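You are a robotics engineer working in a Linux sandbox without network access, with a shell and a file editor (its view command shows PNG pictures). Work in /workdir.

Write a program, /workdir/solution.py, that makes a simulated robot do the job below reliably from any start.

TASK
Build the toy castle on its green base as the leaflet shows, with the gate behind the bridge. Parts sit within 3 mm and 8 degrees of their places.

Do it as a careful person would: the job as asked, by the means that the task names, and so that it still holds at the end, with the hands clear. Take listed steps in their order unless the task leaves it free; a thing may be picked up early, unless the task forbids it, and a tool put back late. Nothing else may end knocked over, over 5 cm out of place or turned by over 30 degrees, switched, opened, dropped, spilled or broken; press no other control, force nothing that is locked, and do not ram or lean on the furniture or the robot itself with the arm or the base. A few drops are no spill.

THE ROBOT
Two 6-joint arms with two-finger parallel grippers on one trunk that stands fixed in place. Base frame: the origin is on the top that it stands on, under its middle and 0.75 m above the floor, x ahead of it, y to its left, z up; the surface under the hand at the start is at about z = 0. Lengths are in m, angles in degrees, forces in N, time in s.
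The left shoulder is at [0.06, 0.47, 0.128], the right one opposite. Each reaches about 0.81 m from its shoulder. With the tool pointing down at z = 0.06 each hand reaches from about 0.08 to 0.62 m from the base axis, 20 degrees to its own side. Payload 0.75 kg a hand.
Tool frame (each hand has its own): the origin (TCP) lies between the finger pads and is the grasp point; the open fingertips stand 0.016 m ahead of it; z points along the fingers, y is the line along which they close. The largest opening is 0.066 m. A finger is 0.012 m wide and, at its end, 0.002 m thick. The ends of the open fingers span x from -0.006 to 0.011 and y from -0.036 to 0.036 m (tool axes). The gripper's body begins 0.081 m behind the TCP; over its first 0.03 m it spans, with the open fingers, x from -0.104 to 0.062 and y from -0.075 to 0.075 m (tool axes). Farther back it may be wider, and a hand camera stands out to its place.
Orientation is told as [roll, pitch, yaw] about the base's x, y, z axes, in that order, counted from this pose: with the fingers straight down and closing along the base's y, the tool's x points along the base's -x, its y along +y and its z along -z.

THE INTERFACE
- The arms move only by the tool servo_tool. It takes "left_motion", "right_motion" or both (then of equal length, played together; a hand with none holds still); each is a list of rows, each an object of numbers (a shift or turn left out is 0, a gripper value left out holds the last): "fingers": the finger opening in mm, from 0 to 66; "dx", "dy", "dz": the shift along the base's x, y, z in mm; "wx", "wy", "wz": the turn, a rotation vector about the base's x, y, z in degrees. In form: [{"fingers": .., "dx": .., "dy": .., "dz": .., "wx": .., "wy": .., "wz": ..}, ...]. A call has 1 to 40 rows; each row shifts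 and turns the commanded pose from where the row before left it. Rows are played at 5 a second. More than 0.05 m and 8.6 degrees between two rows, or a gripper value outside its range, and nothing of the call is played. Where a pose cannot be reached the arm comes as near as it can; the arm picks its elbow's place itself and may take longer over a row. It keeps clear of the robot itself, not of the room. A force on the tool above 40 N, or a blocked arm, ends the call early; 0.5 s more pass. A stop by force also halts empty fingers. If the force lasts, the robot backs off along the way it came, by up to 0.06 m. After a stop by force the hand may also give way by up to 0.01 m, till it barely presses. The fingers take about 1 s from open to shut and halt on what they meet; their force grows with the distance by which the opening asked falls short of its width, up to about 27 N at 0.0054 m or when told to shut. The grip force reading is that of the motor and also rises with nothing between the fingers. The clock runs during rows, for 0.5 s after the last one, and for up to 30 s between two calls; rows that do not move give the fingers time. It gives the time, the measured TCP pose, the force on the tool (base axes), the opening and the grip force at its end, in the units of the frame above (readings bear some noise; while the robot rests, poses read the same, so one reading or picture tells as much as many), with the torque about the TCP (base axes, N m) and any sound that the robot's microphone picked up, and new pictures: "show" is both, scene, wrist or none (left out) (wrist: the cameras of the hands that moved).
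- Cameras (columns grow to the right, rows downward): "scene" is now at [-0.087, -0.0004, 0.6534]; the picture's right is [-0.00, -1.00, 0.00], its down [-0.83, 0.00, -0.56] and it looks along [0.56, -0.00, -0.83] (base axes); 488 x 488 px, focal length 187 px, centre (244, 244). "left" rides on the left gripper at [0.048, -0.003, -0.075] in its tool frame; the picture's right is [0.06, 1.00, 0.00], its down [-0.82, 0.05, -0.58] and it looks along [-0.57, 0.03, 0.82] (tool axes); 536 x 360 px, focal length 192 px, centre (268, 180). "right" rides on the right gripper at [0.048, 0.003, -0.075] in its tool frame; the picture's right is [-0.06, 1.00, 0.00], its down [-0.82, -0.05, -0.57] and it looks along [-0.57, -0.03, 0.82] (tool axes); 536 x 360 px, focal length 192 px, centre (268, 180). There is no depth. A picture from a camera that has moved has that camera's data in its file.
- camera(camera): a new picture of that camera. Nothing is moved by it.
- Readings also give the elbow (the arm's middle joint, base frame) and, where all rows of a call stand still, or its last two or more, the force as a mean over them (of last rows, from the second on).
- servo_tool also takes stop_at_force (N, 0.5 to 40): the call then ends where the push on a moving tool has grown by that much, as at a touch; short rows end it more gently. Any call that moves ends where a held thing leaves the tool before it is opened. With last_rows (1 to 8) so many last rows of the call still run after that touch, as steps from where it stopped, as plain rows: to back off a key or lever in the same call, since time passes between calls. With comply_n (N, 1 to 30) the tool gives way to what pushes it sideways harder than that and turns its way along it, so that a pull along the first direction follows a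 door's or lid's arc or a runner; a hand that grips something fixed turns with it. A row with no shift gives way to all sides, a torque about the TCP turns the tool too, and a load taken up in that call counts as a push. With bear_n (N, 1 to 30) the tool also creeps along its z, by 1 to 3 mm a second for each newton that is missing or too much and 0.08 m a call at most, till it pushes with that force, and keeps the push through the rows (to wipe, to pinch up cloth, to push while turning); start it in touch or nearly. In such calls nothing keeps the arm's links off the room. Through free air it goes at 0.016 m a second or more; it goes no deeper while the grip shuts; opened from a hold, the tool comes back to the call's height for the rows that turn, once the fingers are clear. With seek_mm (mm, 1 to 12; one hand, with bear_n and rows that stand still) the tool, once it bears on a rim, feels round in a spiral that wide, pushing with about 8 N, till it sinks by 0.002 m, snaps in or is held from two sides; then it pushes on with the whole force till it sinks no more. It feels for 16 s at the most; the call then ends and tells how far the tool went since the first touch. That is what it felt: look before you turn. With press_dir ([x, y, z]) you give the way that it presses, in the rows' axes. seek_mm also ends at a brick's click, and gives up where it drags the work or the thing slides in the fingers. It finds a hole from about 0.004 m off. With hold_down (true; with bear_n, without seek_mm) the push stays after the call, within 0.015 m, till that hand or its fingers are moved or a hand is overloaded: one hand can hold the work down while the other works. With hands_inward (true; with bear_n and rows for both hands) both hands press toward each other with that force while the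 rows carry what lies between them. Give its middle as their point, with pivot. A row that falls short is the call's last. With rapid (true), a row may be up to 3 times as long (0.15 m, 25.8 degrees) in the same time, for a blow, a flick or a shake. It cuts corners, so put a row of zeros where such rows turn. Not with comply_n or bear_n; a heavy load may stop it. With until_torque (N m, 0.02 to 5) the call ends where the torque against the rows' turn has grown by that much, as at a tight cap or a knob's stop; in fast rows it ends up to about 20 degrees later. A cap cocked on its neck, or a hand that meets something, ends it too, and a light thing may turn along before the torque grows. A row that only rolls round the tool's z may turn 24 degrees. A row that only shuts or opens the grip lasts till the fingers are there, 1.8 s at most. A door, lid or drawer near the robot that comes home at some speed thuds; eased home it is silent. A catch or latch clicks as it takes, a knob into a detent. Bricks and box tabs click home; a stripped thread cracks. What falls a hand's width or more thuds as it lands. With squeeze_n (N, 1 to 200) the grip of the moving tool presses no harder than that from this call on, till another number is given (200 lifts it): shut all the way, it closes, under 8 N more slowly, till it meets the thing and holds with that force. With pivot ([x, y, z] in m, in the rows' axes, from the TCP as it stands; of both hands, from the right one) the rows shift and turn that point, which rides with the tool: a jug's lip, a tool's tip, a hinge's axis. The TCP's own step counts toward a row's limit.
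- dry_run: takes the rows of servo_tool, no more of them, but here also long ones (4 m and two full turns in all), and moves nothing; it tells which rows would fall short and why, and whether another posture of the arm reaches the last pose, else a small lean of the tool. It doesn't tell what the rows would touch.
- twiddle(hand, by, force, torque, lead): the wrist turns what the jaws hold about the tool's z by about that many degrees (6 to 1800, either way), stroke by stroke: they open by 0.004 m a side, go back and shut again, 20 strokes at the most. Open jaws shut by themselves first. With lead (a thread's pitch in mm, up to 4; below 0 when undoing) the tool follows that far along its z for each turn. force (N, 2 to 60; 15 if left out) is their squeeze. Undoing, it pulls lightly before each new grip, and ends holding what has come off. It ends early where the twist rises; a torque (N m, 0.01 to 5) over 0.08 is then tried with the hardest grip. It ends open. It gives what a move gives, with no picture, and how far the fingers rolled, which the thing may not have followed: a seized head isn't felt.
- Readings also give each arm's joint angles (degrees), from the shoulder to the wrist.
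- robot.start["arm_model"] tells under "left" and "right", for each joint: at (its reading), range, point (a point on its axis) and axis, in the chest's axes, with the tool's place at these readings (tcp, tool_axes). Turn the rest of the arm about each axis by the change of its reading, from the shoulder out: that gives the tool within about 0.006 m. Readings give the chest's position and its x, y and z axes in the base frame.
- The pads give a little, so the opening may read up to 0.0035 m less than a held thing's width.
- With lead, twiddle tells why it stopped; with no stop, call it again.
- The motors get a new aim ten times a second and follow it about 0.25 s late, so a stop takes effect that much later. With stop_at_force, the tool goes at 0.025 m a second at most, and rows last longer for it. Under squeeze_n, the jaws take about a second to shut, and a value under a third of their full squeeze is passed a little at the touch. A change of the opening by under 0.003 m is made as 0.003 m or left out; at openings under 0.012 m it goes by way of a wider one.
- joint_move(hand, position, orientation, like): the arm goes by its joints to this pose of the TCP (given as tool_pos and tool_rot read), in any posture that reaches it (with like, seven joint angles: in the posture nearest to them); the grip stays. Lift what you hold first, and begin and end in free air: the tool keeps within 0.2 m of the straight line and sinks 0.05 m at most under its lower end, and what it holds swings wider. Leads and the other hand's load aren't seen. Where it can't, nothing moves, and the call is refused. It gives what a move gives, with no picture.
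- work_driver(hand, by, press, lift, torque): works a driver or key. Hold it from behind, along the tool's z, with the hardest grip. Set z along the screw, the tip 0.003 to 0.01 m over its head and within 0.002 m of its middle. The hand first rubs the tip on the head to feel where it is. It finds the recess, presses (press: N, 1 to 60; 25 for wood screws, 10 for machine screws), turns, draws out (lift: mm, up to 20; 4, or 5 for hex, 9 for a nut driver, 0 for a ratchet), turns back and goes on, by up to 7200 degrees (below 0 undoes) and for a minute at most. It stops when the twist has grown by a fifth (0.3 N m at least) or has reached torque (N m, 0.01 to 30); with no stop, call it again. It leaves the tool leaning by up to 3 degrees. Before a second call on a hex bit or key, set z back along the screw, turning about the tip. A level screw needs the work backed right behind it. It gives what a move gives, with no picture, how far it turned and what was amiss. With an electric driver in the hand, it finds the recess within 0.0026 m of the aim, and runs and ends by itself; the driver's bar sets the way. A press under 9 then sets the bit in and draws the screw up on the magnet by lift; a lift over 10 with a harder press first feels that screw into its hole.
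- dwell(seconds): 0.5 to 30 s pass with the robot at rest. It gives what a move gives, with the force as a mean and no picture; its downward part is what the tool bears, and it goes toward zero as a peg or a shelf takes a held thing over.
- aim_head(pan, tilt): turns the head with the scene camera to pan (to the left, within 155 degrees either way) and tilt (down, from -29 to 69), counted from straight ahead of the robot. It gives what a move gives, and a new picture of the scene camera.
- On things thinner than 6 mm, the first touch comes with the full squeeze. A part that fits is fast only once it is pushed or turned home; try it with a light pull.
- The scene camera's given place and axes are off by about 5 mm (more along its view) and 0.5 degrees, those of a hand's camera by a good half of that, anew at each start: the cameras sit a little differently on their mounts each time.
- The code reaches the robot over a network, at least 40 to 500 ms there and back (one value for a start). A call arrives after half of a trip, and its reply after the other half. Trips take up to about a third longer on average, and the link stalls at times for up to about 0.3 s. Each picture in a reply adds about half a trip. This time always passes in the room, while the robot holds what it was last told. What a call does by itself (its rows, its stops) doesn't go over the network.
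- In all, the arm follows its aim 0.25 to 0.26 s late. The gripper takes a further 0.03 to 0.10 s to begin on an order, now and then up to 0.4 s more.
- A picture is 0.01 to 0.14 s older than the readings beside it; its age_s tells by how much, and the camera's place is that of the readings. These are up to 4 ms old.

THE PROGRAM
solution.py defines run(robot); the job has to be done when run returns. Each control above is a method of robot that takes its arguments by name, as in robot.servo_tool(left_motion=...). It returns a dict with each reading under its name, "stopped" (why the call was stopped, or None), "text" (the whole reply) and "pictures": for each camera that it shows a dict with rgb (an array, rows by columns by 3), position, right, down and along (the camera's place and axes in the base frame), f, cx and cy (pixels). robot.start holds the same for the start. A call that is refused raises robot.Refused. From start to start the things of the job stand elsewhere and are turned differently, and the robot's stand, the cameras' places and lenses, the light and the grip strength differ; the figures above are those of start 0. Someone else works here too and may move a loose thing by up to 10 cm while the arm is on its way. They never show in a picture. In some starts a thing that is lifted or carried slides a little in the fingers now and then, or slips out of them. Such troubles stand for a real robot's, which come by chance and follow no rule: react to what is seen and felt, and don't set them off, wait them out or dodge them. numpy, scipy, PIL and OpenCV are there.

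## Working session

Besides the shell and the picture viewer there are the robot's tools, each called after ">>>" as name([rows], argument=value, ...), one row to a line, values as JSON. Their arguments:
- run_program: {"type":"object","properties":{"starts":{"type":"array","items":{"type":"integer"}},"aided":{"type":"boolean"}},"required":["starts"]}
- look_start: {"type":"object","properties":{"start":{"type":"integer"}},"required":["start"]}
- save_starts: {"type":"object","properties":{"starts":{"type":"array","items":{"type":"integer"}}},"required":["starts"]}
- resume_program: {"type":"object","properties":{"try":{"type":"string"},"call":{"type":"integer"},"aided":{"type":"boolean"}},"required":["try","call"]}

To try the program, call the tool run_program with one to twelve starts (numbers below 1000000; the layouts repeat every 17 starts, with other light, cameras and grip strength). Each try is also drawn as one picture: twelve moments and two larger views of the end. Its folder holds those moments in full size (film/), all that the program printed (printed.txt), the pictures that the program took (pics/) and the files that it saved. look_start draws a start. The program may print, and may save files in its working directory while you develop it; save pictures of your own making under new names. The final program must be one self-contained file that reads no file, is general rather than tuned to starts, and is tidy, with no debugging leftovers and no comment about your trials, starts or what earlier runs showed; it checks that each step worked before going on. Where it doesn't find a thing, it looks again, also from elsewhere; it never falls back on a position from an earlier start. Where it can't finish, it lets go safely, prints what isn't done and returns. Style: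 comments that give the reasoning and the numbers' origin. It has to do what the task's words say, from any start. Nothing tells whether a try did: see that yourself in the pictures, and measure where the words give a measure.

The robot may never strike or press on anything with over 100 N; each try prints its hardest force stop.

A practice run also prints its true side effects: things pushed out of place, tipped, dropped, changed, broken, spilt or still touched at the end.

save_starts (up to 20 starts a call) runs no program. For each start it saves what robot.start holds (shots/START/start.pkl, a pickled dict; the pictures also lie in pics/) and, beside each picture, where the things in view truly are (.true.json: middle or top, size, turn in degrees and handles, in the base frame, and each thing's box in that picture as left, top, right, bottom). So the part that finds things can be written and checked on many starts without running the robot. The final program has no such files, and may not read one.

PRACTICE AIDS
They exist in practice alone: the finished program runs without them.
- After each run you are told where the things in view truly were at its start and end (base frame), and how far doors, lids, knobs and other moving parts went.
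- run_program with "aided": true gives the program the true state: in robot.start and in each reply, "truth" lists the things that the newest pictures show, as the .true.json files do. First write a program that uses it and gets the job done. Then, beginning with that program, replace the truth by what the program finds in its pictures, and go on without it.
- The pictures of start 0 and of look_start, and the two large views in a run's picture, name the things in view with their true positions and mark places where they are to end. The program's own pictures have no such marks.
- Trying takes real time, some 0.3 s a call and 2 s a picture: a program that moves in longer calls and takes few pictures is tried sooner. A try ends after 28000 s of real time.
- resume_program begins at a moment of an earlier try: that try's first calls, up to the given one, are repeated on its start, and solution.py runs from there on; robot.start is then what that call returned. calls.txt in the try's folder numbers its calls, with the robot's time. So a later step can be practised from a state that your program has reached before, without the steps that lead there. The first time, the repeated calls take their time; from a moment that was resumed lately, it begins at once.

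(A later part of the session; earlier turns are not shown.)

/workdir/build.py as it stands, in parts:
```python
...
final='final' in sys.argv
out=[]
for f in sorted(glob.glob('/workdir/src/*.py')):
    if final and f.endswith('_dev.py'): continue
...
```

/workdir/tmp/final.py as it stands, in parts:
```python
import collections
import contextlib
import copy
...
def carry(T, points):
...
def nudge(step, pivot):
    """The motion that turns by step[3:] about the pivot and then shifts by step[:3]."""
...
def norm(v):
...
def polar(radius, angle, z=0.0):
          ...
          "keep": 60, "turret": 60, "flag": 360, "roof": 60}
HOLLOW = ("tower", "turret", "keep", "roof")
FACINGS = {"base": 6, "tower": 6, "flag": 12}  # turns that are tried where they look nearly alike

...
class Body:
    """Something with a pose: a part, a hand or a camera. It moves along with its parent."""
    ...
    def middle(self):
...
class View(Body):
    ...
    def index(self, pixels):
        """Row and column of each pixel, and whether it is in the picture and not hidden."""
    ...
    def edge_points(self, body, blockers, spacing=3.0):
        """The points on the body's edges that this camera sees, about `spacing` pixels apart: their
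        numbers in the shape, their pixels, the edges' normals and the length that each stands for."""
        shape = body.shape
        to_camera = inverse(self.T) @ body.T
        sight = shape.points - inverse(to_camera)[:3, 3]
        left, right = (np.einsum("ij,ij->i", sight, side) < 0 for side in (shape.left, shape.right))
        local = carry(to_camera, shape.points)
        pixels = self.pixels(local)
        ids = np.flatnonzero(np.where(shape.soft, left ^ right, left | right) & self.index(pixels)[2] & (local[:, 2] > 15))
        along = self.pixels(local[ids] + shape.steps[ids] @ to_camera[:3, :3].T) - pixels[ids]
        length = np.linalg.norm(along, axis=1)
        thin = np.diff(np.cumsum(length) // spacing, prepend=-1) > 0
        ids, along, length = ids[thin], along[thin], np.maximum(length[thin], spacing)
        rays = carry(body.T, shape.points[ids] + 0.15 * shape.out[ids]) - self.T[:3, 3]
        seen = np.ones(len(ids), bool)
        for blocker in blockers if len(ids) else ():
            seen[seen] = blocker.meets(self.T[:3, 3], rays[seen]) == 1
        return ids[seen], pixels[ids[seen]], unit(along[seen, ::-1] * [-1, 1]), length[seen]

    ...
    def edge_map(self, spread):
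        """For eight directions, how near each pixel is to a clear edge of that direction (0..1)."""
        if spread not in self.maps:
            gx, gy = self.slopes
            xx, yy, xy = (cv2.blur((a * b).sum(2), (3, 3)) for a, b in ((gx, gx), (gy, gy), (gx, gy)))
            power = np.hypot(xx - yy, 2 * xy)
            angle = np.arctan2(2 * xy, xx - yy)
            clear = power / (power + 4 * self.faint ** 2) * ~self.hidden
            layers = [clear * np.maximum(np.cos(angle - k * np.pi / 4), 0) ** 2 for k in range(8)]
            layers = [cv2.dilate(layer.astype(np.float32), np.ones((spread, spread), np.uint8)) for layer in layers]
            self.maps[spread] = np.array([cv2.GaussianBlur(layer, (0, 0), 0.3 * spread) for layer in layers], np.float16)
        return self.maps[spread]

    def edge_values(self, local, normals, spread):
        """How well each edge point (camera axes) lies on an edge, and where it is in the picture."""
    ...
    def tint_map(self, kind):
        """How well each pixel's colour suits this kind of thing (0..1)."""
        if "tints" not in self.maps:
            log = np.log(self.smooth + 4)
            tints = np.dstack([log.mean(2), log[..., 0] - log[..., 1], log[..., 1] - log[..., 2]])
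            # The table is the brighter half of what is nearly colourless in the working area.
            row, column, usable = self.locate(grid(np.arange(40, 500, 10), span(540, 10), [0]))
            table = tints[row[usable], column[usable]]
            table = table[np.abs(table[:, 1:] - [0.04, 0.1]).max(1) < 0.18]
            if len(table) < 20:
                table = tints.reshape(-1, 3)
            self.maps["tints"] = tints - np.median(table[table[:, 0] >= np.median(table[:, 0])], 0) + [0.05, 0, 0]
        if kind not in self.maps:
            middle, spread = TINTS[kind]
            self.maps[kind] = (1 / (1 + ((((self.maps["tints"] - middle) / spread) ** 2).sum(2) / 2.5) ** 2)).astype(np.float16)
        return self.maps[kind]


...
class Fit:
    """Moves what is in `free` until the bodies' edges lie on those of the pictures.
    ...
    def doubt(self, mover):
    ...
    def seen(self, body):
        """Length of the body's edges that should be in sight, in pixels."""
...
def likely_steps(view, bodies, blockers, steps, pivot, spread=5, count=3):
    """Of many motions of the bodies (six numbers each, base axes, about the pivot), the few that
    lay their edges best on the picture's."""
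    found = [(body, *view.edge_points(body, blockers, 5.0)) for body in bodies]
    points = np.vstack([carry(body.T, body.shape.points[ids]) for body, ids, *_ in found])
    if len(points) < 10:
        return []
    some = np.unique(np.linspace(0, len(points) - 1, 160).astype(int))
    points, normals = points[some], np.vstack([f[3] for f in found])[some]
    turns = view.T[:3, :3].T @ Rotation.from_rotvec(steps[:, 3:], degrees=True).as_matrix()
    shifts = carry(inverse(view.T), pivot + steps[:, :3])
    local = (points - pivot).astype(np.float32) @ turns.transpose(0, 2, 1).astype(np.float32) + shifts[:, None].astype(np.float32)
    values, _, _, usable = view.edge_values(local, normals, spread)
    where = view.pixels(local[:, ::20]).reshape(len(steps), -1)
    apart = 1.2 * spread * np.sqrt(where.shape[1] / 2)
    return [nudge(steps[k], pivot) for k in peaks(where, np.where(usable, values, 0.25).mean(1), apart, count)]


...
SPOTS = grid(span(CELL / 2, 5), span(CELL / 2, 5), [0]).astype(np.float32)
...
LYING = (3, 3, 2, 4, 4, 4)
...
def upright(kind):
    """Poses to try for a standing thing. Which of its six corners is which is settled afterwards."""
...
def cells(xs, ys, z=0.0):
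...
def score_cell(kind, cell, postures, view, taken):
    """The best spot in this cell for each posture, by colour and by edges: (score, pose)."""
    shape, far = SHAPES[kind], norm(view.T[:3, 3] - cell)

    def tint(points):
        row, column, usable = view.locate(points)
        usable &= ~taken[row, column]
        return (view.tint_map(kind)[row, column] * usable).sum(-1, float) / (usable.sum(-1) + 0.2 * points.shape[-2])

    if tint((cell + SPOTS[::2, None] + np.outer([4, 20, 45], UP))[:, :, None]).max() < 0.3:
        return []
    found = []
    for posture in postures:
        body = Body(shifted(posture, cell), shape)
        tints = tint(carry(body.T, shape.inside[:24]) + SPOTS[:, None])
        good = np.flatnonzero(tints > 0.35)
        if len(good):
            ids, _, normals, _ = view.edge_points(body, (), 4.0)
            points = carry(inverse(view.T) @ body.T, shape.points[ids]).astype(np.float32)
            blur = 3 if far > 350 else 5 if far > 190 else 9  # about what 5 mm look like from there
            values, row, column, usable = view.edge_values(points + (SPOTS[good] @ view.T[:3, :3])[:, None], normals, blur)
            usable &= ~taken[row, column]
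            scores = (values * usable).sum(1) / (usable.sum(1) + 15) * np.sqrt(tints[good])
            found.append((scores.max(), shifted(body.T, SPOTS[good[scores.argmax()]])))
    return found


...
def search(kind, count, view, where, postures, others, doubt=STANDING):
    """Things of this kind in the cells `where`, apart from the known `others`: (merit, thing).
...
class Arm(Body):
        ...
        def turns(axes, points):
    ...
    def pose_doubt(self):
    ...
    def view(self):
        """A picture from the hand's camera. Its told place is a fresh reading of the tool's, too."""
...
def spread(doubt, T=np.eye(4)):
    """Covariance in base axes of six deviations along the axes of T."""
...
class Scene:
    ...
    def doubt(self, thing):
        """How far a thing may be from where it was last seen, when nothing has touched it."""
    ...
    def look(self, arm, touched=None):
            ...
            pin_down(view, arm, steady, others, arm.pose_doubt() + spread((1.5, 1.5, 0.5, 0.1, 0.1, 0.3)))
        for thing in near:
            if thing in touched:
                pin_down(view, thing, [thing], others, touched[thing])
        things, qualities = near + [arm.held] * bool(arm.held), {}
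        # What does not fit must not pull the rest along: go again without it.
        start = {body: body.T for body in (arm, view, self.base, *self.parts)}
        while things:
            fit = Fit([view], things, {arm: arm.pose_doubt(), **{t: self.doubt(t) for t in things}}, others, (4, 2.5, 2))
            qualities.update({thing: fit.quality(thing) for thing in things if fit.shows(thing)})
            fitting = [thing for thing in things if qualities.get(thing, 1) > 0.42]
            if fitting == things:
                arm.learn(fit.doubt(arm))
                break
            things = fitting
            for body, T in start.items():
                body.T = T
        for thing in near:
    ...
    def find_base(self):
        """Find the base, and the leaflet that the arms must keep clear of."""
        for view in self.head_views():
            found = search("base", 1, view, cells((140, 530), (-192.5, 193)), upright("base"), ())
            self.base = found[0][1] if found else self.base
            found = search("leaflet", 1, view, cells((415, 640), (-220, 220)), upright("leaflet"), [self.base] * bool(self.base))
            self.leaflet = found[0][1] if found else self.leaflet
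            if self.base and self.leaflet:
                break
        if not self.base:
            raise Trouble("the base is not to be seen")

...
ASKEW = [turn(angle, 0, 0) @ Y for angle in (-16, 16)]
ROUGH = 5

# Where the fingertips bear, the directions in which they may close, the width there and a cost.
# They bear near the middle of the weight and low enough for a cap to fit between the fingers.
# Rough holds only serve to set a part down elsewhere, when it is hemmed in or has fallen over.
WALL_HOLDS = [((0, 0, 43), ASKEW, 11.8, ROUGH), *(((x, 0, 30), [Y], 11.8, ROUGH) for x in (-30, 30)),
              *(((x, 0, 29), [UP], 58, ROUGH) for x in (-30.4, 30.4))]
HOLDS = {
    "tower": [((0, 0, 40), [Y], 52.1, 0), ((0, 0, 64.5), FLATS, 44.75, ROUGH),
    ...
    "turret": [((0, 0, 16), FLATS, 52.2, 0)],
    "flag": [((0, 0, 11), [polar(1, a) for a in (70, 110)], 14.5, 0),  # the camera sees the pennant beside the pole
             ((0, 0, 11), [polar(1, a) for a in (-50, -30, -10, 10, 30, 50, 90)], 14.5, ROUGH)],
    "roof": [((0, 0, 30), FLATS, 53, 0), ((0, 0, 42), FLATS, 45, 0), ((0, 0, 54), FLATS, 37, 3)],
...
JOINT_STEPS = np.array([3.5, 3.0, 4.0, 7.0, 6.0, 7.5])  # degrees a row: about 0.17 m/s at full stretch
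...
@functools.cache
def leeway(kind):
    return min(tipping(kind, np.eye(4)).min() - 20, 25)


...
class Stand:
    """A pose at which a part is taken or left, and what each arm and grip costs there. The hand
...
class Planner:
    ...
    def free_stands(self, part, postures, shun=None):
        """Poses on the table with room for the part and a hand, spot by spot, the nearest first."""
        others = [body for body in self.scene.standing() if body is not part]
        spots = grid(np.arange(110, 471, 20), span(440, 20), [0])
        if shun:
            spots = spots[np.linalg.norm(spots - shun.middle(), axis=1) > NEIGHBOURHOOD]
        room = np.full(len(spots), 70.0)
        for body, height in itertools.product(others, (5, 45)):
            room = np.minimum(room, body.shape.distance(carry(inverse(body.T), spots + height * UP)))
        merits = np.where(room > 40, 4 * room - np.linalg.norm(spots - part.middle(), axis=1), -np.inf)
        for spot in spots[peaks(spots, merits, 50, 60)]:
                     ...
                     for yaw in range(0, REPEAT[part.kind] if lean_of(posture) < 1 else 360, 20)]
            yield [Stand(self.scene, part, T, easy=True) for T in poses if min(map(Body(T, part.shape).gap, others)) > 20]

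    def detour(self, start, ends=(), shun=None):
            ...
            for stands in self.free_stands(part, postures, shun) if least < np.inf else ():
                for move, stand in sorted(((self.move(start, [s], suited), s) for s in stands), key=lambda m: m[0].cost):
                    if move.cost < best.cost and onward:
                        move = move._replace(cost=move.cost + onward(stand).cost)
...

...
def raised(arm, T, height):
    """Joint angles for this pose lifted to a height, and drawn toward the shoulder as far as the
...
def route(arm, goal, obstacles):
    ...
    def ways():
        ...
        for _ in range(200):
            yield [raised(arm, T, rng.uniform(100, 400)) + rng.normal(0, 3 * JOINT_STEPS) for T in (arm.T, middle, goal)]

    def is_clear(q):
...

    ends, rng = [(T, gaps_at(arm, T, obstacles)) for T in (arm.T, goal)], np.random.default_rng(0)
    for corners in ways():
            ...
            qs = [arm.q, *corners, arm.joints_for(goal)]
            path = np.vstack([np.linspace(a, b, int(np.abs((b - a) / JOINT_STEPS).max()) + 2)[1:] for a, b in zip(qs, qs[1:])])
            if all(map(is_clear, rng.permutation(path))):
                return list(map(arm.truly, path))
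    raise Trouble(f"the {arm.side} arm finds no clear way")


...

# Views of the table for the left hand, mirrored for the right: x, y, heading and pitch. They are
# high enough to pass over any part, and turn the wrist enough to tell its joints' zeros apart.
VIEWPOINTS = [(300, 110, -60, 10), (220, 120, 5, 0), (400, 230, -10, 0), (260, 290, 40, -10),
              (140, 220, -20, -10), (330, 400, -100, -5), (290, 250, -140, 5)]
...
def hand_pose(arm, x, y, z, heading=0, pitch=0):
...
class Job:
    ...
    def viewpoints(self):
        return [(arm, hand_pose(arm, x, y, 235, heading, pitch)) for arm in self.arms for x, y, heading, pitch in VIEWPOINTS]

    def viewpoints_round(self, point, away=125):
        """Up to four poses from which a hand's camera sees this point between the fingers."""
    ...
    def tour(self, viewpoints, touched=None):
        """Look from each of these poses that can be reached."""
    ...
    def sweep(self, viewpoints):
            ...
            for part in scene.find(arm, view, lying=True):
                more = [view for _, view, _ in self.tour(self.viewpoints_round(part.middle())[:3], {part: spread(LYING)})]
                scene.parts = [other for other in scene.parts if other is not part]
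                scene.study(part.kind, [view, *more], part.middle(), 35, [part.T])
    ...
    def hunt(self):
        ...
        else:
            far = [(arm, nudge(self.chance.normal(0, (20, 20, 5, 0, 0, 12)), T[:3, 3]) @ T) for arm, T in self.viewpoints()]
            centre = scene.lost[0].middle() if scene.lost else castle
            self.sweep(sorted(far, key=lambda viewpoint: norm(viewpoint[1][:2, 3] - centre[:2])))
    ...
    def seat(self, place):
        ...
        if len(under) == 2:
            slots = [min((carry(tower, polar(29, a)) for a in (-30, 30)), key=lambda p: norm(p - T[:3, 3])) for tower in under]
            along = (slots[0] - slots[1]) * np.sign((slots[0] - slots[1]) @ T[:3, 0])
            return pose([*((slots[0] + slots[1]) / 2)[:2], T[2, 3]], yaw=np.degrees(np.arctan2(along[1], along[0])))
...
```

```bash
cd /workdir && cat > tmp/tidy.py <<'EOF'
def sub(f,pairs):
    p='/workdir/src/'+f; s=open(p).read()
    for a,b in pairs:
        assert s.count(a)==1,(f,a,s.count(a))
        s=s.replace(a,b)
    open(p,'w').write(s)
sub('a_geom.py',[('import collections\n','''"""Builds the toy castle on its green base, in the order of the leaflet.

The pegs and slots leave about 1 mm of play, but the arms' readings are off by many times that. So
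nothing is done by the readings alone. The program has a model of each part's edges, and fits it to
the hands' pictures: that tells where the parts are, how one sits in the fingers, and what the
readings get wrong. A part is lined up over its place by sight, lowered softly, and looked at once
it is let go. After any trouble the hands are emptied, the castle is checked, what is missing is
searched for, and the work goes on from what is then seen.

From the top down: poses and shapes, the kit and the robot, fitting and searching in pictures, an
arm, the scene, the planning of grips and ways, and the job itself.
"""
import collections
''')])
sub('b_shapes.py',[('HOLLOW = ("tower", "turret", "keep", "roof")\n','HOLLOW = ("tower", "turret", "keep", "roof")  # open below, to go over a stud or peg\n')])
sub('c_vision.py',[
('''        ids = np.flatnonzero(np.where(shape.soft, left ^ right, left | right) & self.index(pixels)[2] & (local[:, 2] > 15))
''','''        facing = np.where(shape.soft, left ^ right, left | right)
        ids = np.flatnonzero(facing & self.index(pixels)[2] & (local[:, 2] > 15))
'''),
('''            self.maps[spread] = np.array([cv2.GaussianBlur(layer, (0, 0), 0.3 * spread) for layer in layers], np.float16)
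''','''            layers = [cv2.GaussianBlur(layer, (0, 0), 0.3 * spread) for layer in layers]
            self.maps[spread] = np.array(layers, np.float16)
'''),
('''            self.maps[kind] = (1 / (1 + ((((self.maps["tints"] - middle) / spread) ** 2).sum(2) / 2.5) ** 2)).astype(np.float16)
''','''            misfit = (((self.maps["tints"] - middle) / spread) ** 2).sum(2) / 2.5
            self.maps[kind] = (1 / (1 + misfit ** 2)).astype(np.float16)
'''),
('''    local = (points - pivot).astype(np.float32) @ turns.transpose(0, 2, 1).astype(np.float32) + shifts[:, None].astype(np.float32)
''','''    local = np.float32(points - pivot) @ np.float32(turns.transpose(0, 2, 1)) + np.float32(shifts[:, None])
''')])
sub('d_search.py',[
('''            values, row, column, usable = view.edge_values(points + (SPOTS[good] @ view.T[:3, :3])[:, None], normals, blur)
''','''            shifts = SPOTS[good] @ view.T[:3, :3]
            values, row, column, usable = view.edge_values(points + shifts[:, None], normals, blur)
''')])
sub('f_scene.py',[
('''            fit = Fit([view], things, {arm: arm.pose_doubt(), **{t: self.doubt(t) for t in things}}, others, (4, 2.5, 2))
''','''            doubts = {arm: arm.pose_doubt(), **{thing: self.doubt(thing) for thing in things}}
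            fit = Fit([view], things, doubts, others, (4, 2.5, 2))
'''),
('''            found = search("leaflet", 1, view, cells((415, 640), (-220, 220)), upright("leaflet"), [self.base] * bool(self.base))
''','''            known = [self.base] if self.base else []
            found = search("leaflet", 1, view, cells((415, 640), (-220, 220)), upright("leaflet"), known)
''')])
sub('g_plan.py',[
('ROUGH = 5\n','ROUGH = 5  # the cost of a hold that is not exact enough to build with\n'),
('''            yield [Stand(self.scene, part, T, easy=True) for T in poses if min(map(Body(T, part.shape).gap, others)) > 20]
''','''            poses = [T for T in poses if min(map(Body(T, part.shape).gap, others)) > 20]
            yield [Stand(self.scene, part, T, easy=True) for T in poses]
'''),
('''                for move, stand in sorted(((self.move(start, [s], suited), s) for s in stands), key=lambda m: m[0].cost):
''','''                options = [(self.move(start, [stand], suited), stand) for stand in stands]
                for move, stand in sorted(options, key=lambda option: option[0].cost):
'''),
('''            yield [raised(arm, T, rng.uniform(100, 400)) + rng.normal(0, 3 * JOINT_STEPS) for T in (arm.T, middle, goal)]
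''','''            yield [raised(arm, T, chance.uniform(100, 400)) + chance.normal(0, 3 * JOINT_STEPS)
                   for T in (arm.T, middle, goal)]
'''),
('ends, rng = [','ends, chance = ['),('rng.permutation(path)','chance.permutation(path)'),
('''            path = np.vstack([np.linspace(a, b, int(np.abs((b - a) / JOINT_STEPS).max()) + 2)[1:] for a, b in zip(qs, qs[1:])])
''','''            path = np.vstack([np.linspace(a, b, int(np.abs((b - a) / JOINT_STEPS).max()) + 2)[1:]
                              for a, b in zip(qs, qs[1:])])
'''),
('''def leeway(kind):
''','''def leeway(kind):
    """By how much a part may be left tilted: 20 degrees short of where it would tip over."""
'''),
('''# Rough holds only serve to set a part down elsewhere, when it is hemmed in or has fallen over.
''','''# Rough holds only serve to set a part down elsewhere, when it is hemmed in or has fallen over.
# The flag is taken 20 degrees askew, so that the camera sees its pennant beside the pole. A roof is
# as wide as its slope makes it at that height, and its narrow upper faces give the worst hold.
'''),
('''14.5, 0),  # the camera sees the pennant beside the pole
''','''14.5, 0),
''')])
sub('h_job.py',[
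('''        return [(arm, hand_pose(arm, x, y, 235, heading, pitch)) for arm in self.arms for x, y, heading, pitch in VIEWPOINTS]
''','''        return [(arm, hand_pose(arm, x, y, 235, *turned)) for arm in self.arms for x, y, *turned in VIEWPOINTS]
'''),
('''                more = [view for _, view, _ in self.tour(self.viewpoints_round(part.middle())[:3], {part: spread(LYING)})]
''','''                sides = self.viewpoints_round(part.middle())[:3]
                more = [view for _, view, _ in self.tour(sides, {part: spread(LYING)})]
'''),
('''            far = [(arm, nudge(self.chance.normal(0, (20, 20, 5, 0, 0, 12)), T[:3, 3]) @ T) for arm, T in self.viewpoints()]
''','''            scatter = (20, 20, 5, 0, 0, 12)  # a search that is done again must not give the same pictures
            far = [(arm, nudge(self.chance.normal(0, scatter), T[:3, 3]) @ T) for arm, T in self.viewpoints()]
'''),
('''            slots = [min((carry(tower, polar(29, a)) for a in (-30, 30)), key=lambda p: norm(p - T[:3, 3])) for tower in under]
''','''            slots = [min(carry(tower, SLOTS), key=lambda slot: norm(slot - T[:3, 3])) for tower in under]
'''),
('''# Views of the table for the left hand''','''SLOTS = [polar(29, angle) for angle in (-30, 30)]  # their middles, in a tower's frame

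# Views of the table for the left hand''')])
EOF
python tmp/tidy.py && python build.py && python build.py final tmp/final.py && awk 'length>120{print FNR": "$0}' tmp/final.py; python - <<'EOF'
import ast,re,collections
s=open('/workdir/tmp/final.py').read(); t=ast.parse(s)
names=collections.Counter(re.findall(r'[A-Za-z_]\w*',s))
for n in ast.walk(t):
    if isinstance(n,(ast.FunctionDef,ast.ClassDef)) and names[n.name]<2: print('unused',n.name)
    if isinstance(n,ast.Name) and isinstance(n.ctx,ast.Store) and names[n.id]<2: print('unused var',n.id)
    if isinstance(n,ast.Attribute) and isinstance(n.ctx,ast.Store) and names[n.attr]<2: print('unused attr',n.attr)
    if isinstance(n,ast.FunctionDef):
        st={x.id for x in ast.walk(n) if isinstance(x,ast.Name) and isinstance(x.ctx,ast.Store)}|{a.arg for a in n.args.args}
        ld={x.id for x in ast.walk(n) if isinstance(x,ast.Name) and isinstance(x.ctx,ast.Load)}
        if st-ld-{'_','self'}: print(n.name,st-ld-{'_','self'})
print([w for w in ('trace','DEV','versus','open(','pickle') if w in s])
EOF
grep -n "self.squeeze\|\.squeeze" tmp/final.py
```

```text
2355 lines
2204 lines
find_mount {'fit'}
['open(']
1039:        self.squeeze = reply[f"{self.side}_gripper_force"]
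```

```bash
cd /workdir && ls && wc -l src/* && grep -n "fit" src/e_arm.py | head -40 && grep -n "self.squeeze" src/*.py
```

```text
build.py
cases
dev
drop.off
ld.py
mont.py
old
pics
runs
shots
show.py
solution.py
src
start0
tab.py
tmp
   224 src/a_geom.py
   154 src/b_shapes.py
   329 src/c_vision.py
   233 src/d_search.py
   258 src/e_arm.py
   237 src/f_scene.py
   296 src/g_plan.py
   522 src/h_job.py
   107 src/z_dev.py
  2360 total
22:# posture to posture. These are their sizes, as found by fitting them to many views of the base.
141:        fit = Fit([view], fingers, {view: (3, 3, 3, 0.25, 0.25, 0.25)})
142:        trace("mount", self.side, view.T[:3, 3], [round(fit.quality(f), 2) for f in fingers])  #DEV
200:        (fitted to readings); `drag` is what this robot has been found to need beyond that."""
src/e_arm.py:117:        self.squeeze = reply[f"{self.side}_gripper_force"]
```

```bash
cd /workdir; cat build.py
```

```text
"""build.py [final]: concatenate src/*.py into solution.py"""
import glob,re,sys
final='final' in sys.argv
out=[]
for f in sorted(glob.glob('/workdir/src/*.py')):
    if final and f.endswith('_dev.py'): continue
    for l in open(f).read().rstrip('\n').split('\n'):
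        if re.match(r'from [a-z]_\w+ import \*\s+#DEV',l): continue
        if final and l.endswith('#DEV'): continue
        out.append(l)
    out+=['','']
s=re.sub(r'\n{4,}','\n\n\n','\n'.join(out)).rstrip('\n')+'\n'
open('/workdir/solution.py' if len(sys.argv)<3 else sys.argv[2],'w').write(s)
compile(s,'solution.py','exec'); print(len(s.split('\n')),'lines')
```

```bash
cd /workdir && cat src/e_arm.py
```

```text
from d_search import *  #DEV


# ---------------------------------------------------------------------------------------------
# An arm: its kinematics, what its readings get wrong, and how it trails its command.
# ---------------------------------------------------------------------------------------------

class Trouble(Exception):
    """A step has not worked. The job goes on from what is then seen."""


# The links are those of robot.start["arm_model"]: waist, shoulder, elbow and a three-axis wrist.
# The ranges stop short of the joints' own, of the straight elbow and of the straight wrist.
AXES = np.eye(3)[[2, 1, 1, 2, 1, 2]]
LENGTHS = (0.0, 305.94, 300.0, 0.0, 0.0, 200.0)
RANGES = np.array([(-135, 135), (-88, 79), (14, 161), (-170, 170), (12, 123), (-171, 171)])
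DOWN = np.diag([-1.0, 1.0, -1.0])
WIDEST = 66.0

# The true hand differs from the read one by four sets of six numbers, which are learnt from the
# pictures: the arm's mounting, its joints' zeros, the tool's seat, and a rest that changes from
# posture to posture. These are their sizes, as found by fitting them to many views of the base.
FLAWS = np.array([8, 8, 3, 0.5, 0.5, 1, 0.1, 0.5, 0.5, 3, 2, 3,
                  0.6, 0.6, 0.8, 0.3, 0.3, 0.1, 0.6, 0.6, 0.6, 0.1, 0.1, 0.1])

# Without load, a joint follows once its command leads by this many degrees (stepped to and fro).
PLAY = np.array([0.13, 0.3, 0.05, 0.13, 0.15, 0.1])


def camera_pose(picture):
    axes = Rotation.from_matrix(np.c_[picture["right"], picture["down"], picture["along"]])
    return pose(1000 * np.array(picture["position"]), axes.as_matrix())


def fingers_at(T, opening, shapes=FINGERS, parent=None):
    return [Body(T @ pose((0, side * opening / 2, 0)), shape, parent) for side, shape in shapes.items()]


class Arm(Body):
    """T is where the hand is believed to be truly; q are the joint angles as they are read."""

    def __init__(self, robot, side):
        super().__init__(np.eye(4), GRIPPER)
        self.robot, self.side, self.sign = robot, side, 1 if side == "left" else -1
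        self.shoulder = np.array([60.0, 470.0 * self.sign, 128.0])
        self.flaws, self.doubt = np.zeros(24), np.diag(FLAWS ** 2)
        self.held = None
        self.command = self.reading(robot.start)
        self.q, self.drag = self.solve(self.command), np.zeros((2, 6))
        self.note(robot.start)
        self.told_mount = inverse(self.command) @ camera_pose(robot.start["pictures"][side])
        self.mount = self.find_mount(robot.start["pictures"][side])

    def links(self, q):
        """Poses at the ends of the six links; the last is the tool's."""
        T, ends = pose(self.shoulder), []
        for angle, axis, length in zip(q, AXES, LENGTHS):
            R = turn(angle * axis)
            T = T @ pose(length * R[:, 2], R)
            ends.append(T)
        return ends

    def solve(self, T):
        """Joint angles for a read pose, elbow up. Beyond the reach the elbow comes out straight."""
        x, y, z = T[:3, 3] - LENGTHS[5] * T[:3, 2] - self.shoulder
        upper, lower = LENGTHS[1:3]
        waist = np.arctan2(y, x)
        elbow = np.arccos(np.clip((x * x + y * y + z * z - upper ** 2 - lower ** 2) / (2 * upper * lower), -1, 1))
        shoulder = np.arctan2(np.hypot(x, y), z) - np.arctan2(lower * np.sin(elbow), upper + lower * np.cos(elbow))
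        M = (turn(0, 0, np.degrees(waist)) @ turn(0, np.degrees(shoulder + elbow), 0)).T @ T[:3, :3]
        return np.degrees([waist, shoulder, elbow, np.arctan2(M[1, 2], M[0, 2]),
                           np.arccos(np.clip(M[2, 2], -1, 1)), np.arctan2(M[2, 1], -M[2, 0])])

    def truly(self, q):
        mount, zeros, tool, rest = self.flaws.reshape(4, 6)
        T = nudge(mount, self.shoulder) @ self.links(q + zeros)[-1] @ as_pose(tool)
        return nudge(rest, T[:3, 3]) @ T

    def joints_for(self, T):
        mount, zeros, tool, rest = self.flaws.reshape(4, 6)
        T = nudge(-rest, T[:3, 3]) @ T
        return self.solve(inverse(nudge(mount, self.shoulder)) @ T @ inverse(as_pose(tool))) - zeros

    @staticmethod
    def spare(q):
        """Degrees by which the joints are within their ranges."""
        return min((q - RANGES[:, 0]).min(), (RANGES[:, 1] - q).min())

    def leverage(self):
        """How the hand's pose changes with each of the flaws."""
        def turns(axes, points):
            return np.vstack([np.radians(np.cross(axes, self.T[:3, 3] - points)).T, axes.T])

        starts = [pose(self.shoulder), *self.links(self.q + self.flaws[6:12])[:-1]]
        axes = np.array([T[:3, :3] @ axis for T, axis in zip(starts, AXES)])
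        return np.hstack([np.eye(6, 3), turns(np.eye(3), self.shoulder), turns(axes, np.array(starts)[:, :3, 3]),
                          block_diag(self.T[:3, :3], self.T[:3, :3]), np.eye(6)])

    def pose_doubt(self):
        J = self.leverage()
        return J @ self.doubt @ J.T

    def learn(self, doubt):
        """A picture has moved T, and leaves this doubt in it: a Kalman step for the flaws."""
        before = self.pose_doubt()
        gain = self.doubt @ self.leverage().T @ np.linalg.inv(before)
        self.flaws = self.flaws + gain @ offset(self.truly(self.q), self.T)
        self.flaws[18:] += offset(self.truly(self.q), self.T)
        self.doubt = self.doubt - gain @ (before - doubt) @ gain.T + np.diag((0.03 * FLAWS) ** 2)

    def reading(self, reply):
        turned = Rotation.from_euler("xyz", reply[f"{self.side}_tool_rot"], degrees=True)
        return pose(1000 * np.array(reply[f"{self.side}_tool_pos"]), turned.as_matrix() @ DOWN)

    def note(self, reply):
        self.opening = 1000 * reply[f"{self.side}_grip_width"]
        self.squeeze = reply[f"{self.side}_gripper_force"]
        self.told_joints = reply[f"{self.side}_joint angles"]
        self.arrive(self.reading(reply))

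    def arrive(self, read):
        """Take a new reading. The rest of the error is forgotten over some 40 degrees of travel."""
        q = self.solve(read)
        kept = np.r_[np.ones(18), np.full(6, np.exp(-norm(q - self.q) / 40))]
        self.flaws = self.flaws * kept
        self.doubt = self.doubt * np.outer(kept, kept) + np.diag((1 - kept ** 2) * FLAWS ** 2)
        T = self.truly(q)
        if self.held:
            self.held.T = T @ inverse(self.T) @ self.held.T
        self.q, self.T = q, T

    def find_mount(self, picture):
        """The camera's true place on the hand, from where it sees the fingers. It starts from the
        drawing's place (the mean of the told ones), which is off by 2 to 3 mm along each axis."""
        along = unit(np.array([-0.5735, 0.0343 * self.sign, 0.8184]))
        down = unit(np.cross(along, [0.0597 * self.sign, 0.9982, 0]))
        view = View(picture, pose((47.5, -3 * self.sign, -75.6), np.c_[np.cross(down, along), down, along]))
        fingers = fingers_at(np.eye(4), self.opening, FINGER_EDGES)
        steps = grid(span(8, 1), span(8, 1), span(9, 1.5), [0], [0], [0])
        view.T = inverse(likely_steps(view, fingers, (), steps, np.zeros(3))[0]) @ view.T
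        fit = Fit([view], fingers, {view: (3, 3, 3, 0.25, 0.25, 0.25)})
        trace("mount", self.side, view.T[:3, 3], [round(fit.quality(f), 2) for f in fingers])  #DEV
        return view.T

    def view(self):
        """A picture from the hand's camera. Its told place is a fresh reading of the tool's, too."""
        picture = self.robot.camera(camera=self.side)["pictures"][self.side]
        self.arrive(camera_pose(picture) @ inverse(self.told_mount))
        view = View(picture, self.T @ self.mount, self)
        view.hidden |= view.cover(fingers_at(self.T, self.opening), 3)
        view.hidden[-8:] = True  # the gripper's body may show there
        return view

    def parts(self, T, opening):
        """Gripper, fingers and forearm, with the tool at this pose."""
        forearm = self.links(self.joints_for(T) + self.flaws[6:12])[2]
        return [Body(T, GRIPPER), *fingers_at(T, opening), Body(forearm, FOREARM)]

    def foot(self):
        return Body(nudge(self.flaws[:6], self.shoulder) @ pose(self.shoulder * [1, 1, 0]), PEDESTAL)

    def own_gap(self, T, opening):
        """The hand's clearance to its foot as the robot reckons it, which is by the readings."""
        read, foot = self.links(self.joints_for(T))[-1], Body(pose(self.shoulder * [1, 1, 0]), PEDESTAL)
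        return min(map(foot.gap, [Body(read, GRIPPER), *fingers_at(read, opening)]))

    def play(self, rows, **options):
        """Play rows. A stop or a row that falls short leaves the command somewhere else."""
        for first in range(0, len(rows), 40):
            reply = self.robot.servo_tool(**{f"{self.side}_motion": rows[first:first + 40]}, **options)
            self.note(reply)
            if reply["stopped"]:
                self.command = self.reading(reply)
                raise Trouble(reply["stopped"])
            if "out of reach" in reply["text"]:
                self.anchor()
                raise Trouble(f"the {self.side} arm has fallen short")

    def can_play(self, rows):
        return "short" not in self.robot.dry_run(**{f"{self.side}_motion": rows})["text"]

    def can_reach(self, poses):
        """Whether the robot, which keeps clear of itself, would let the hand go through these poses."""
        aims = [*np.linspace(self.q, self.joints_for(poses[0]), 12), *map(self.joints_for, poses)]
        return self.can_play(self.rows_to(aims, split=False)[0])

    def rows_to(self, aims, split=True):
        """Rows that lead the command through these joint angles, split to keep within a row's limits."""
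        rows, command = [], self.command
        for aim in aims:
            step = offset(command, self.links(aim)[-1])
            count = int(max(norm(step[:3]) / 45, norm(step[3:]) / 8)) * split + 1
            rows += [dict(zip(("dx", "dy", "dz", "wx", "wy", "wz"), (step / count).tolist()))] * count
            command = self.links(aim)[-1]
        return rows, command

    def leads(self, q):
        """What a joint's command must be ahead of it to turn it back, to rest it and to turn it on.
        Shoulder and elbow sag under the links' weight, and their friction grows with that load
        (fitted to readings); `drag` is what this robot has been found to need beyond that."""
        upper, lower = np.sin(np.radians([q[1], q[1] + q[2]]))
        sag = -np.array([0, 0.93 * upper + 0.55 * lower, 0.72 * lower, 0, 0, 0])
        back, on = sag + np.outer([-1, 1], PLAY + 0.5 * np.abs(sag)) + self.drag
        return np.array([back, (back + on) / 2, on])

    def follow(self, path, free=True):
        """Move through these true poses, one to a row. Each joint's command leads it on its way and
        is centred at the end, so that the arm does not creep on. In free air, half of what a joint
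        then lacks is added to its lead; the rest may be the aims' scatter of about 0.1 degrees."""
        aims, mark, ways = [], self.q, np.zeros(6, int)
        for q in map(self.joints_for, path):
            if self.spare(q) < min(0, self.spare(self.q)) - 1.5:
                raise Trouble(f"the {self.side} arm cannot reach that far")
            moved = np.abs(q - mark) > 0.03
            ways, mark = np.where(moved, np.sign(q - mark).astype(int), ways), np.where(moved, q, mark)
            aims.append(q + self.leads(q)[ways + 1, range(6)])
        rows, command = self.rows_to([*aims, aims[-1], aims[-1], q + self.leads(q)[1]])
        if len(path) > 4 and not self.can_play(rows[:40]):
            raise Trouble(f"the {self.side} arm would meet the robot")
        self.command = command
        self.play(rows)
        if np.abs(q - self.q).max() > 8:
            raise Trouble(f"the {self.side} arm is not where it was sent")
        if free:
            self.drag = np.clip(self.drag + (0.3 + 0.2 * np.outer([-1, 1], ways)) * (q - self.q), -1.5, 1.5)

    def glide(self, goal, step=20.0, free=True):
        """Straight to the goal, at `step` mm a row."""
        way = offset(self.T, goal)
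        count = int(max(norm(way[:3]), 4 * norm(way[3:])) / step) + 1
        self.follow([between(self.T, goal, (k + 1) / count) for k in range(count)], free)

    def miss(self, goal, point=TIP):
        """How far a point that rides on the tool is from where it should be. Height matters less."""
        error = (carry(goal, point) - carry(self.T, point)) * [1, 1, 0.5]
        return np.hypot(norm(error), 0.7 * norm(offset(self.T, goal)[3:]))

    def settle(self, goal, tolerance, point=TIP):
        for _ in range(6):
            if self.miss(goal, point) < tolerance:
                break
            self.glide(goal, 10)
            trace("   settle", offset(self.T, goal), "drag", *self.drag, level=2)  #DEV

    def anchor(self):
        """Rows are steps from a command that is not told. A move by joints sets it outright. A nearly
        straight elbow could flip over on its way, so that is bent to 20 degrees, with the hand kept level."""
        bend = max(0, 20 - self.q[2]) * np.array([0, -0.6, 1, 0, -0.4, 0])
        command = self.links(self.q + bend + self.leads(self.q)[1])[-1]
        like = self.told_joints + np.insert(bend, 2, 0)
        angles = Rotation.from_matrix(command[:3, :3] @ DOWN).as_euler("xyz", degrees=True)
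        with contextlib.suppress(self.robot.Refused):  # the leads then have more to learn
            self.note(self.robot.joint_move(hand=self.side, position=(command[:3, 3] / 1000).tolist(),
                                            orientation=angles.tolist(), like=like.tolist()))
            self.command = command

    def set_fingers(self, opening, **options):
        self.play([{"fingers": float(min(opening, WIDEST))}, {"dx": 0.0}, {"dx": 0.0}], **options)
```

```bash
cd /workdir && cat src/z_dev.py; cat dev/chk.py
```

```text
from h_job import *  #DEV
import io, traceback

KIND = {'castle base': 'base', 'grey tower': 'tower', 'cream turret': 'turret', 'white keep': 'keep', 'red flag': 'flag', 'beige gate': 'gate', 'grey battlement': 'battlement', 'brown bridge': 'bridge', 'brown roof': 'roof'}


def truth_pose(t):
    k = KIND[t['name']]; c = np.array(t['centre']) * 1000; y = t['yaw']
    off = {'tower': (3.5, 1.5, 0), 'flag': (9.5, 0, 0)}.get(k, (0, 0, 0)); p = c - turn(0, 0, y) @ off; p[2] = t['foot_top_z'][0] * 1000
    return k, pose(p, yaw=y + {'base': 90, 'tower': 30, 'turret': 90, 'keep': 90, 'bridge': 90}.get(k, 0))


class Logged:
    def __init__(self, robot):
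        self.robot, self.start, self.Refused, self.log, self.first = robot, robot.start, robot.Refused, [], 0
        self.log.append(("start", {}, robot.start))

    def __getattr__(self, name):
        def call(**kw):
            try:
                reply = getattr(self.robot, name)(**kw)
            except self.Refused as e:
                self.log.append((name, kw, str(e))); DEV["call"] += 1
                raise
            slim = dict(reply)
            slim["pictures"] = {c: {k: v for k, v in p.items() if k != "rgb"} for c, p in (reply.get("pictures") or {}).items()}
            self.log.append((name, kw, slim)); DEV["call"] += 1
            DEV["time"] = reply.get("time_s", DEV["time"])
            if "truth" in reply and name == "camera":
                DEV["truth"] = [truth_pose(t) for t in reply["truth"] if t["name"] in KIND]
            return reply
        return call

    def save(self):
        pickle.dump(self.log, open("log.pkl", "wb"))


def shared(robot):
    table = {"robot": robot, "Refused": robot.Refused, "GRIPPER": GRIPPER, "PEDESTAL": PEDESTAL, "POST": CAMERA_POST}
    table.update(SHAPES)
    table.update({f"grip {kind} {k}": grip for kind in HOLDS for k, grip in enumerate(grips(kind))})
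    table.update({"class " + k: v for k, v in globals().items() if isinstance(v, type) and v.__module__ in (Job.__module__, Arm.__module__, Scene.__module__, Planner.__module__, Body.__module__)})
    return table


def snapshot(job):
    if os.environ.get("TRACE") is not None: return
    names = {id(v): k for k, v in shared(job.scene.robot).items()}
    class P(pickle.Pickler):
        def persistent_id(self, o): return names.get(id(o))
    os.makedirs("snaps", exist_ok=True)
    P(open(f"snaps/{DEV['call']:04d}.pkl", "wb")).dump(job)
    job.scene.robot.save()


def restore(path, robot):
    table = shared(robot)
    class U(pickle.Unpickler):
        def persistent_load(self, k): return table[k]
    DEV["call"] = int(os.path.basename(path)[:4])
    job = U(open(path, "rb")).load()
    job.__dict__.setdefault("roof_slips", 0)
    return job


DROP = eval(open("/workdir/drop.txt").read()) if os.path.exists("/workdir/drop.txt") and os.environ.get("TRACE") is None else None
if DROP:
    plain_play, drop_rng, dropped, plain_fill = Arm.play, np.random.default_rng(), collections.Counter(), Job.fill

    def fill(self, place):
        DEV["place"], DEV["job"] = self.places.index(place), self
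        plain_fill(self, place)

    def play(self, rows, **options):
        if self.held and "fingers" not in rows[0] and DEV.get("place") in DROP["places"] and dropped[DEV["place"]] < 1:
            T, base = self.T, DEV["job"].scene.base
            for k, row in enumerate(rows[:-3]):
                T = nudge(np.array([row[a] for a in ("dx", "dy", "dz", "wx", "wy", "wz")]), T[:3, 3]) @ T
                r = norm(T[:2, 3] - base.T[:2, 3])
                if DROP["r"][0] < r < DROP["r"][1] and T[2, 3] - self.T[2, 3] + self.held.lowest() > DROP["z"] and drop_rng.random() < DROP["p"]:
                    dropped[DEV["place"]] += 1
                    plain_play(self, rows[:k] + [{**rows[k], "fingers": min(66, self.opening + 20)}] + rows[k + 1:k + 3] + [{"dx": 0.0}] * 2)
                    trace("TEST DROP", self.held.kind, self.held.T[:3, 3], "r", round(r))
                    plain_play(self, [{"fingers": 0}])
                    raise Trouble("test drop")
        plain_play(self, rows, **options)

    Arm.play, Job.fill, PATIENCE = play, fill, DROP.get('patience', 5)

DEV["snapshot"] = snapshot
if os.path.exists("/workdir/resume.txt"): PATIENCE = 5
plain_run = run


def run(robot):
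    robot = Logged(robot)
    try:
        if robot.start.get("time_s", 0) > 1 and os.path.exists("/workdir/resume.txt"):
            words = open("/workdir/resume.txt").read().split()
            restore(words[0], robot).build(len(words) > 1)
        else:
            plain_run(robot)
    except Exception:
        traceback.print_exc(); trace(traceback.format_exc())
    finally:
        robot.save()
        trace("END cpu", time.process_time())
"""check a 'truly, at the end' line from stdin or a run's last truth: worst offsets"""
import sys,re,numpy as np
def check(line):
    T=re.findall(r'([a-z ]+) middle \[([^\]]*)\], turned (-?[\d.]+)',line); T=[(n.strip().split()[-1],1000*np.array(eval(p)),float(y)) for n,p,y in T]
    b=[t for t in T if t[0]=='base'][0]; R=lambda a:np.array([[np.cos(np.radians(a)),-np.sin(np.radians(a))],[np.sin(np.radians(a)),np.cos(np.radians(a))]])
    by=b[2]+90; P=lambda r,a:R(a)@[r,0]; out=[]
    for n,p,y in T:
        l=R(-by)@(p[:2]-b[1][:2]); y-=by
        if n=='tower': l=l-R(y)@[3.5,1.5]; opts=[(P(85,a),47,a+150,360) for a in (0,120,240)]
        elif n=='turret': opts=[(P(85,a),108.5,90,60) for a in (0,120,240)]
        elif n=='roof': opts=[(P(85,a),168.5,0,60) for a in (0,120,240)]
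        elif n=='gate': opts=[(P(42.5,180),41,90,180)]
        elif n=='battlement': opts=[(P(42.5,a),41,a+90,180) for a in (60,300)]
        elif n=='keep': opts=[(P(0,0),82,90,60)]
        elif n=='bridge': opts=[(P(80,180),20.7,90,180)]
        elif n=='flag': l=l-R(y)@[9.5,0]; opts=[(P(0,0),175,-90,360)]
        else: continue
        c,z,yy,m=min(opts,key=lambda o:np.linalg.norm(o[0]-l))
        out.append((n,np.hypot(np.linalg.norm(c-l),p[2]-z),abs((y-yy+m/2)%m-m/2)))
    d=max(out,key=lambda o:o[1]); a=max(out,key=lambda o:o[2])
    return f"{len(out)} parts; worst {d[1]:.1f} mm ({d[0]}), {a[2]:.0f} deg ({a[0]})"
if __name__=='__main__':
    for line in sys.stdin:
        if 'middle' in line: print(check(line))
```

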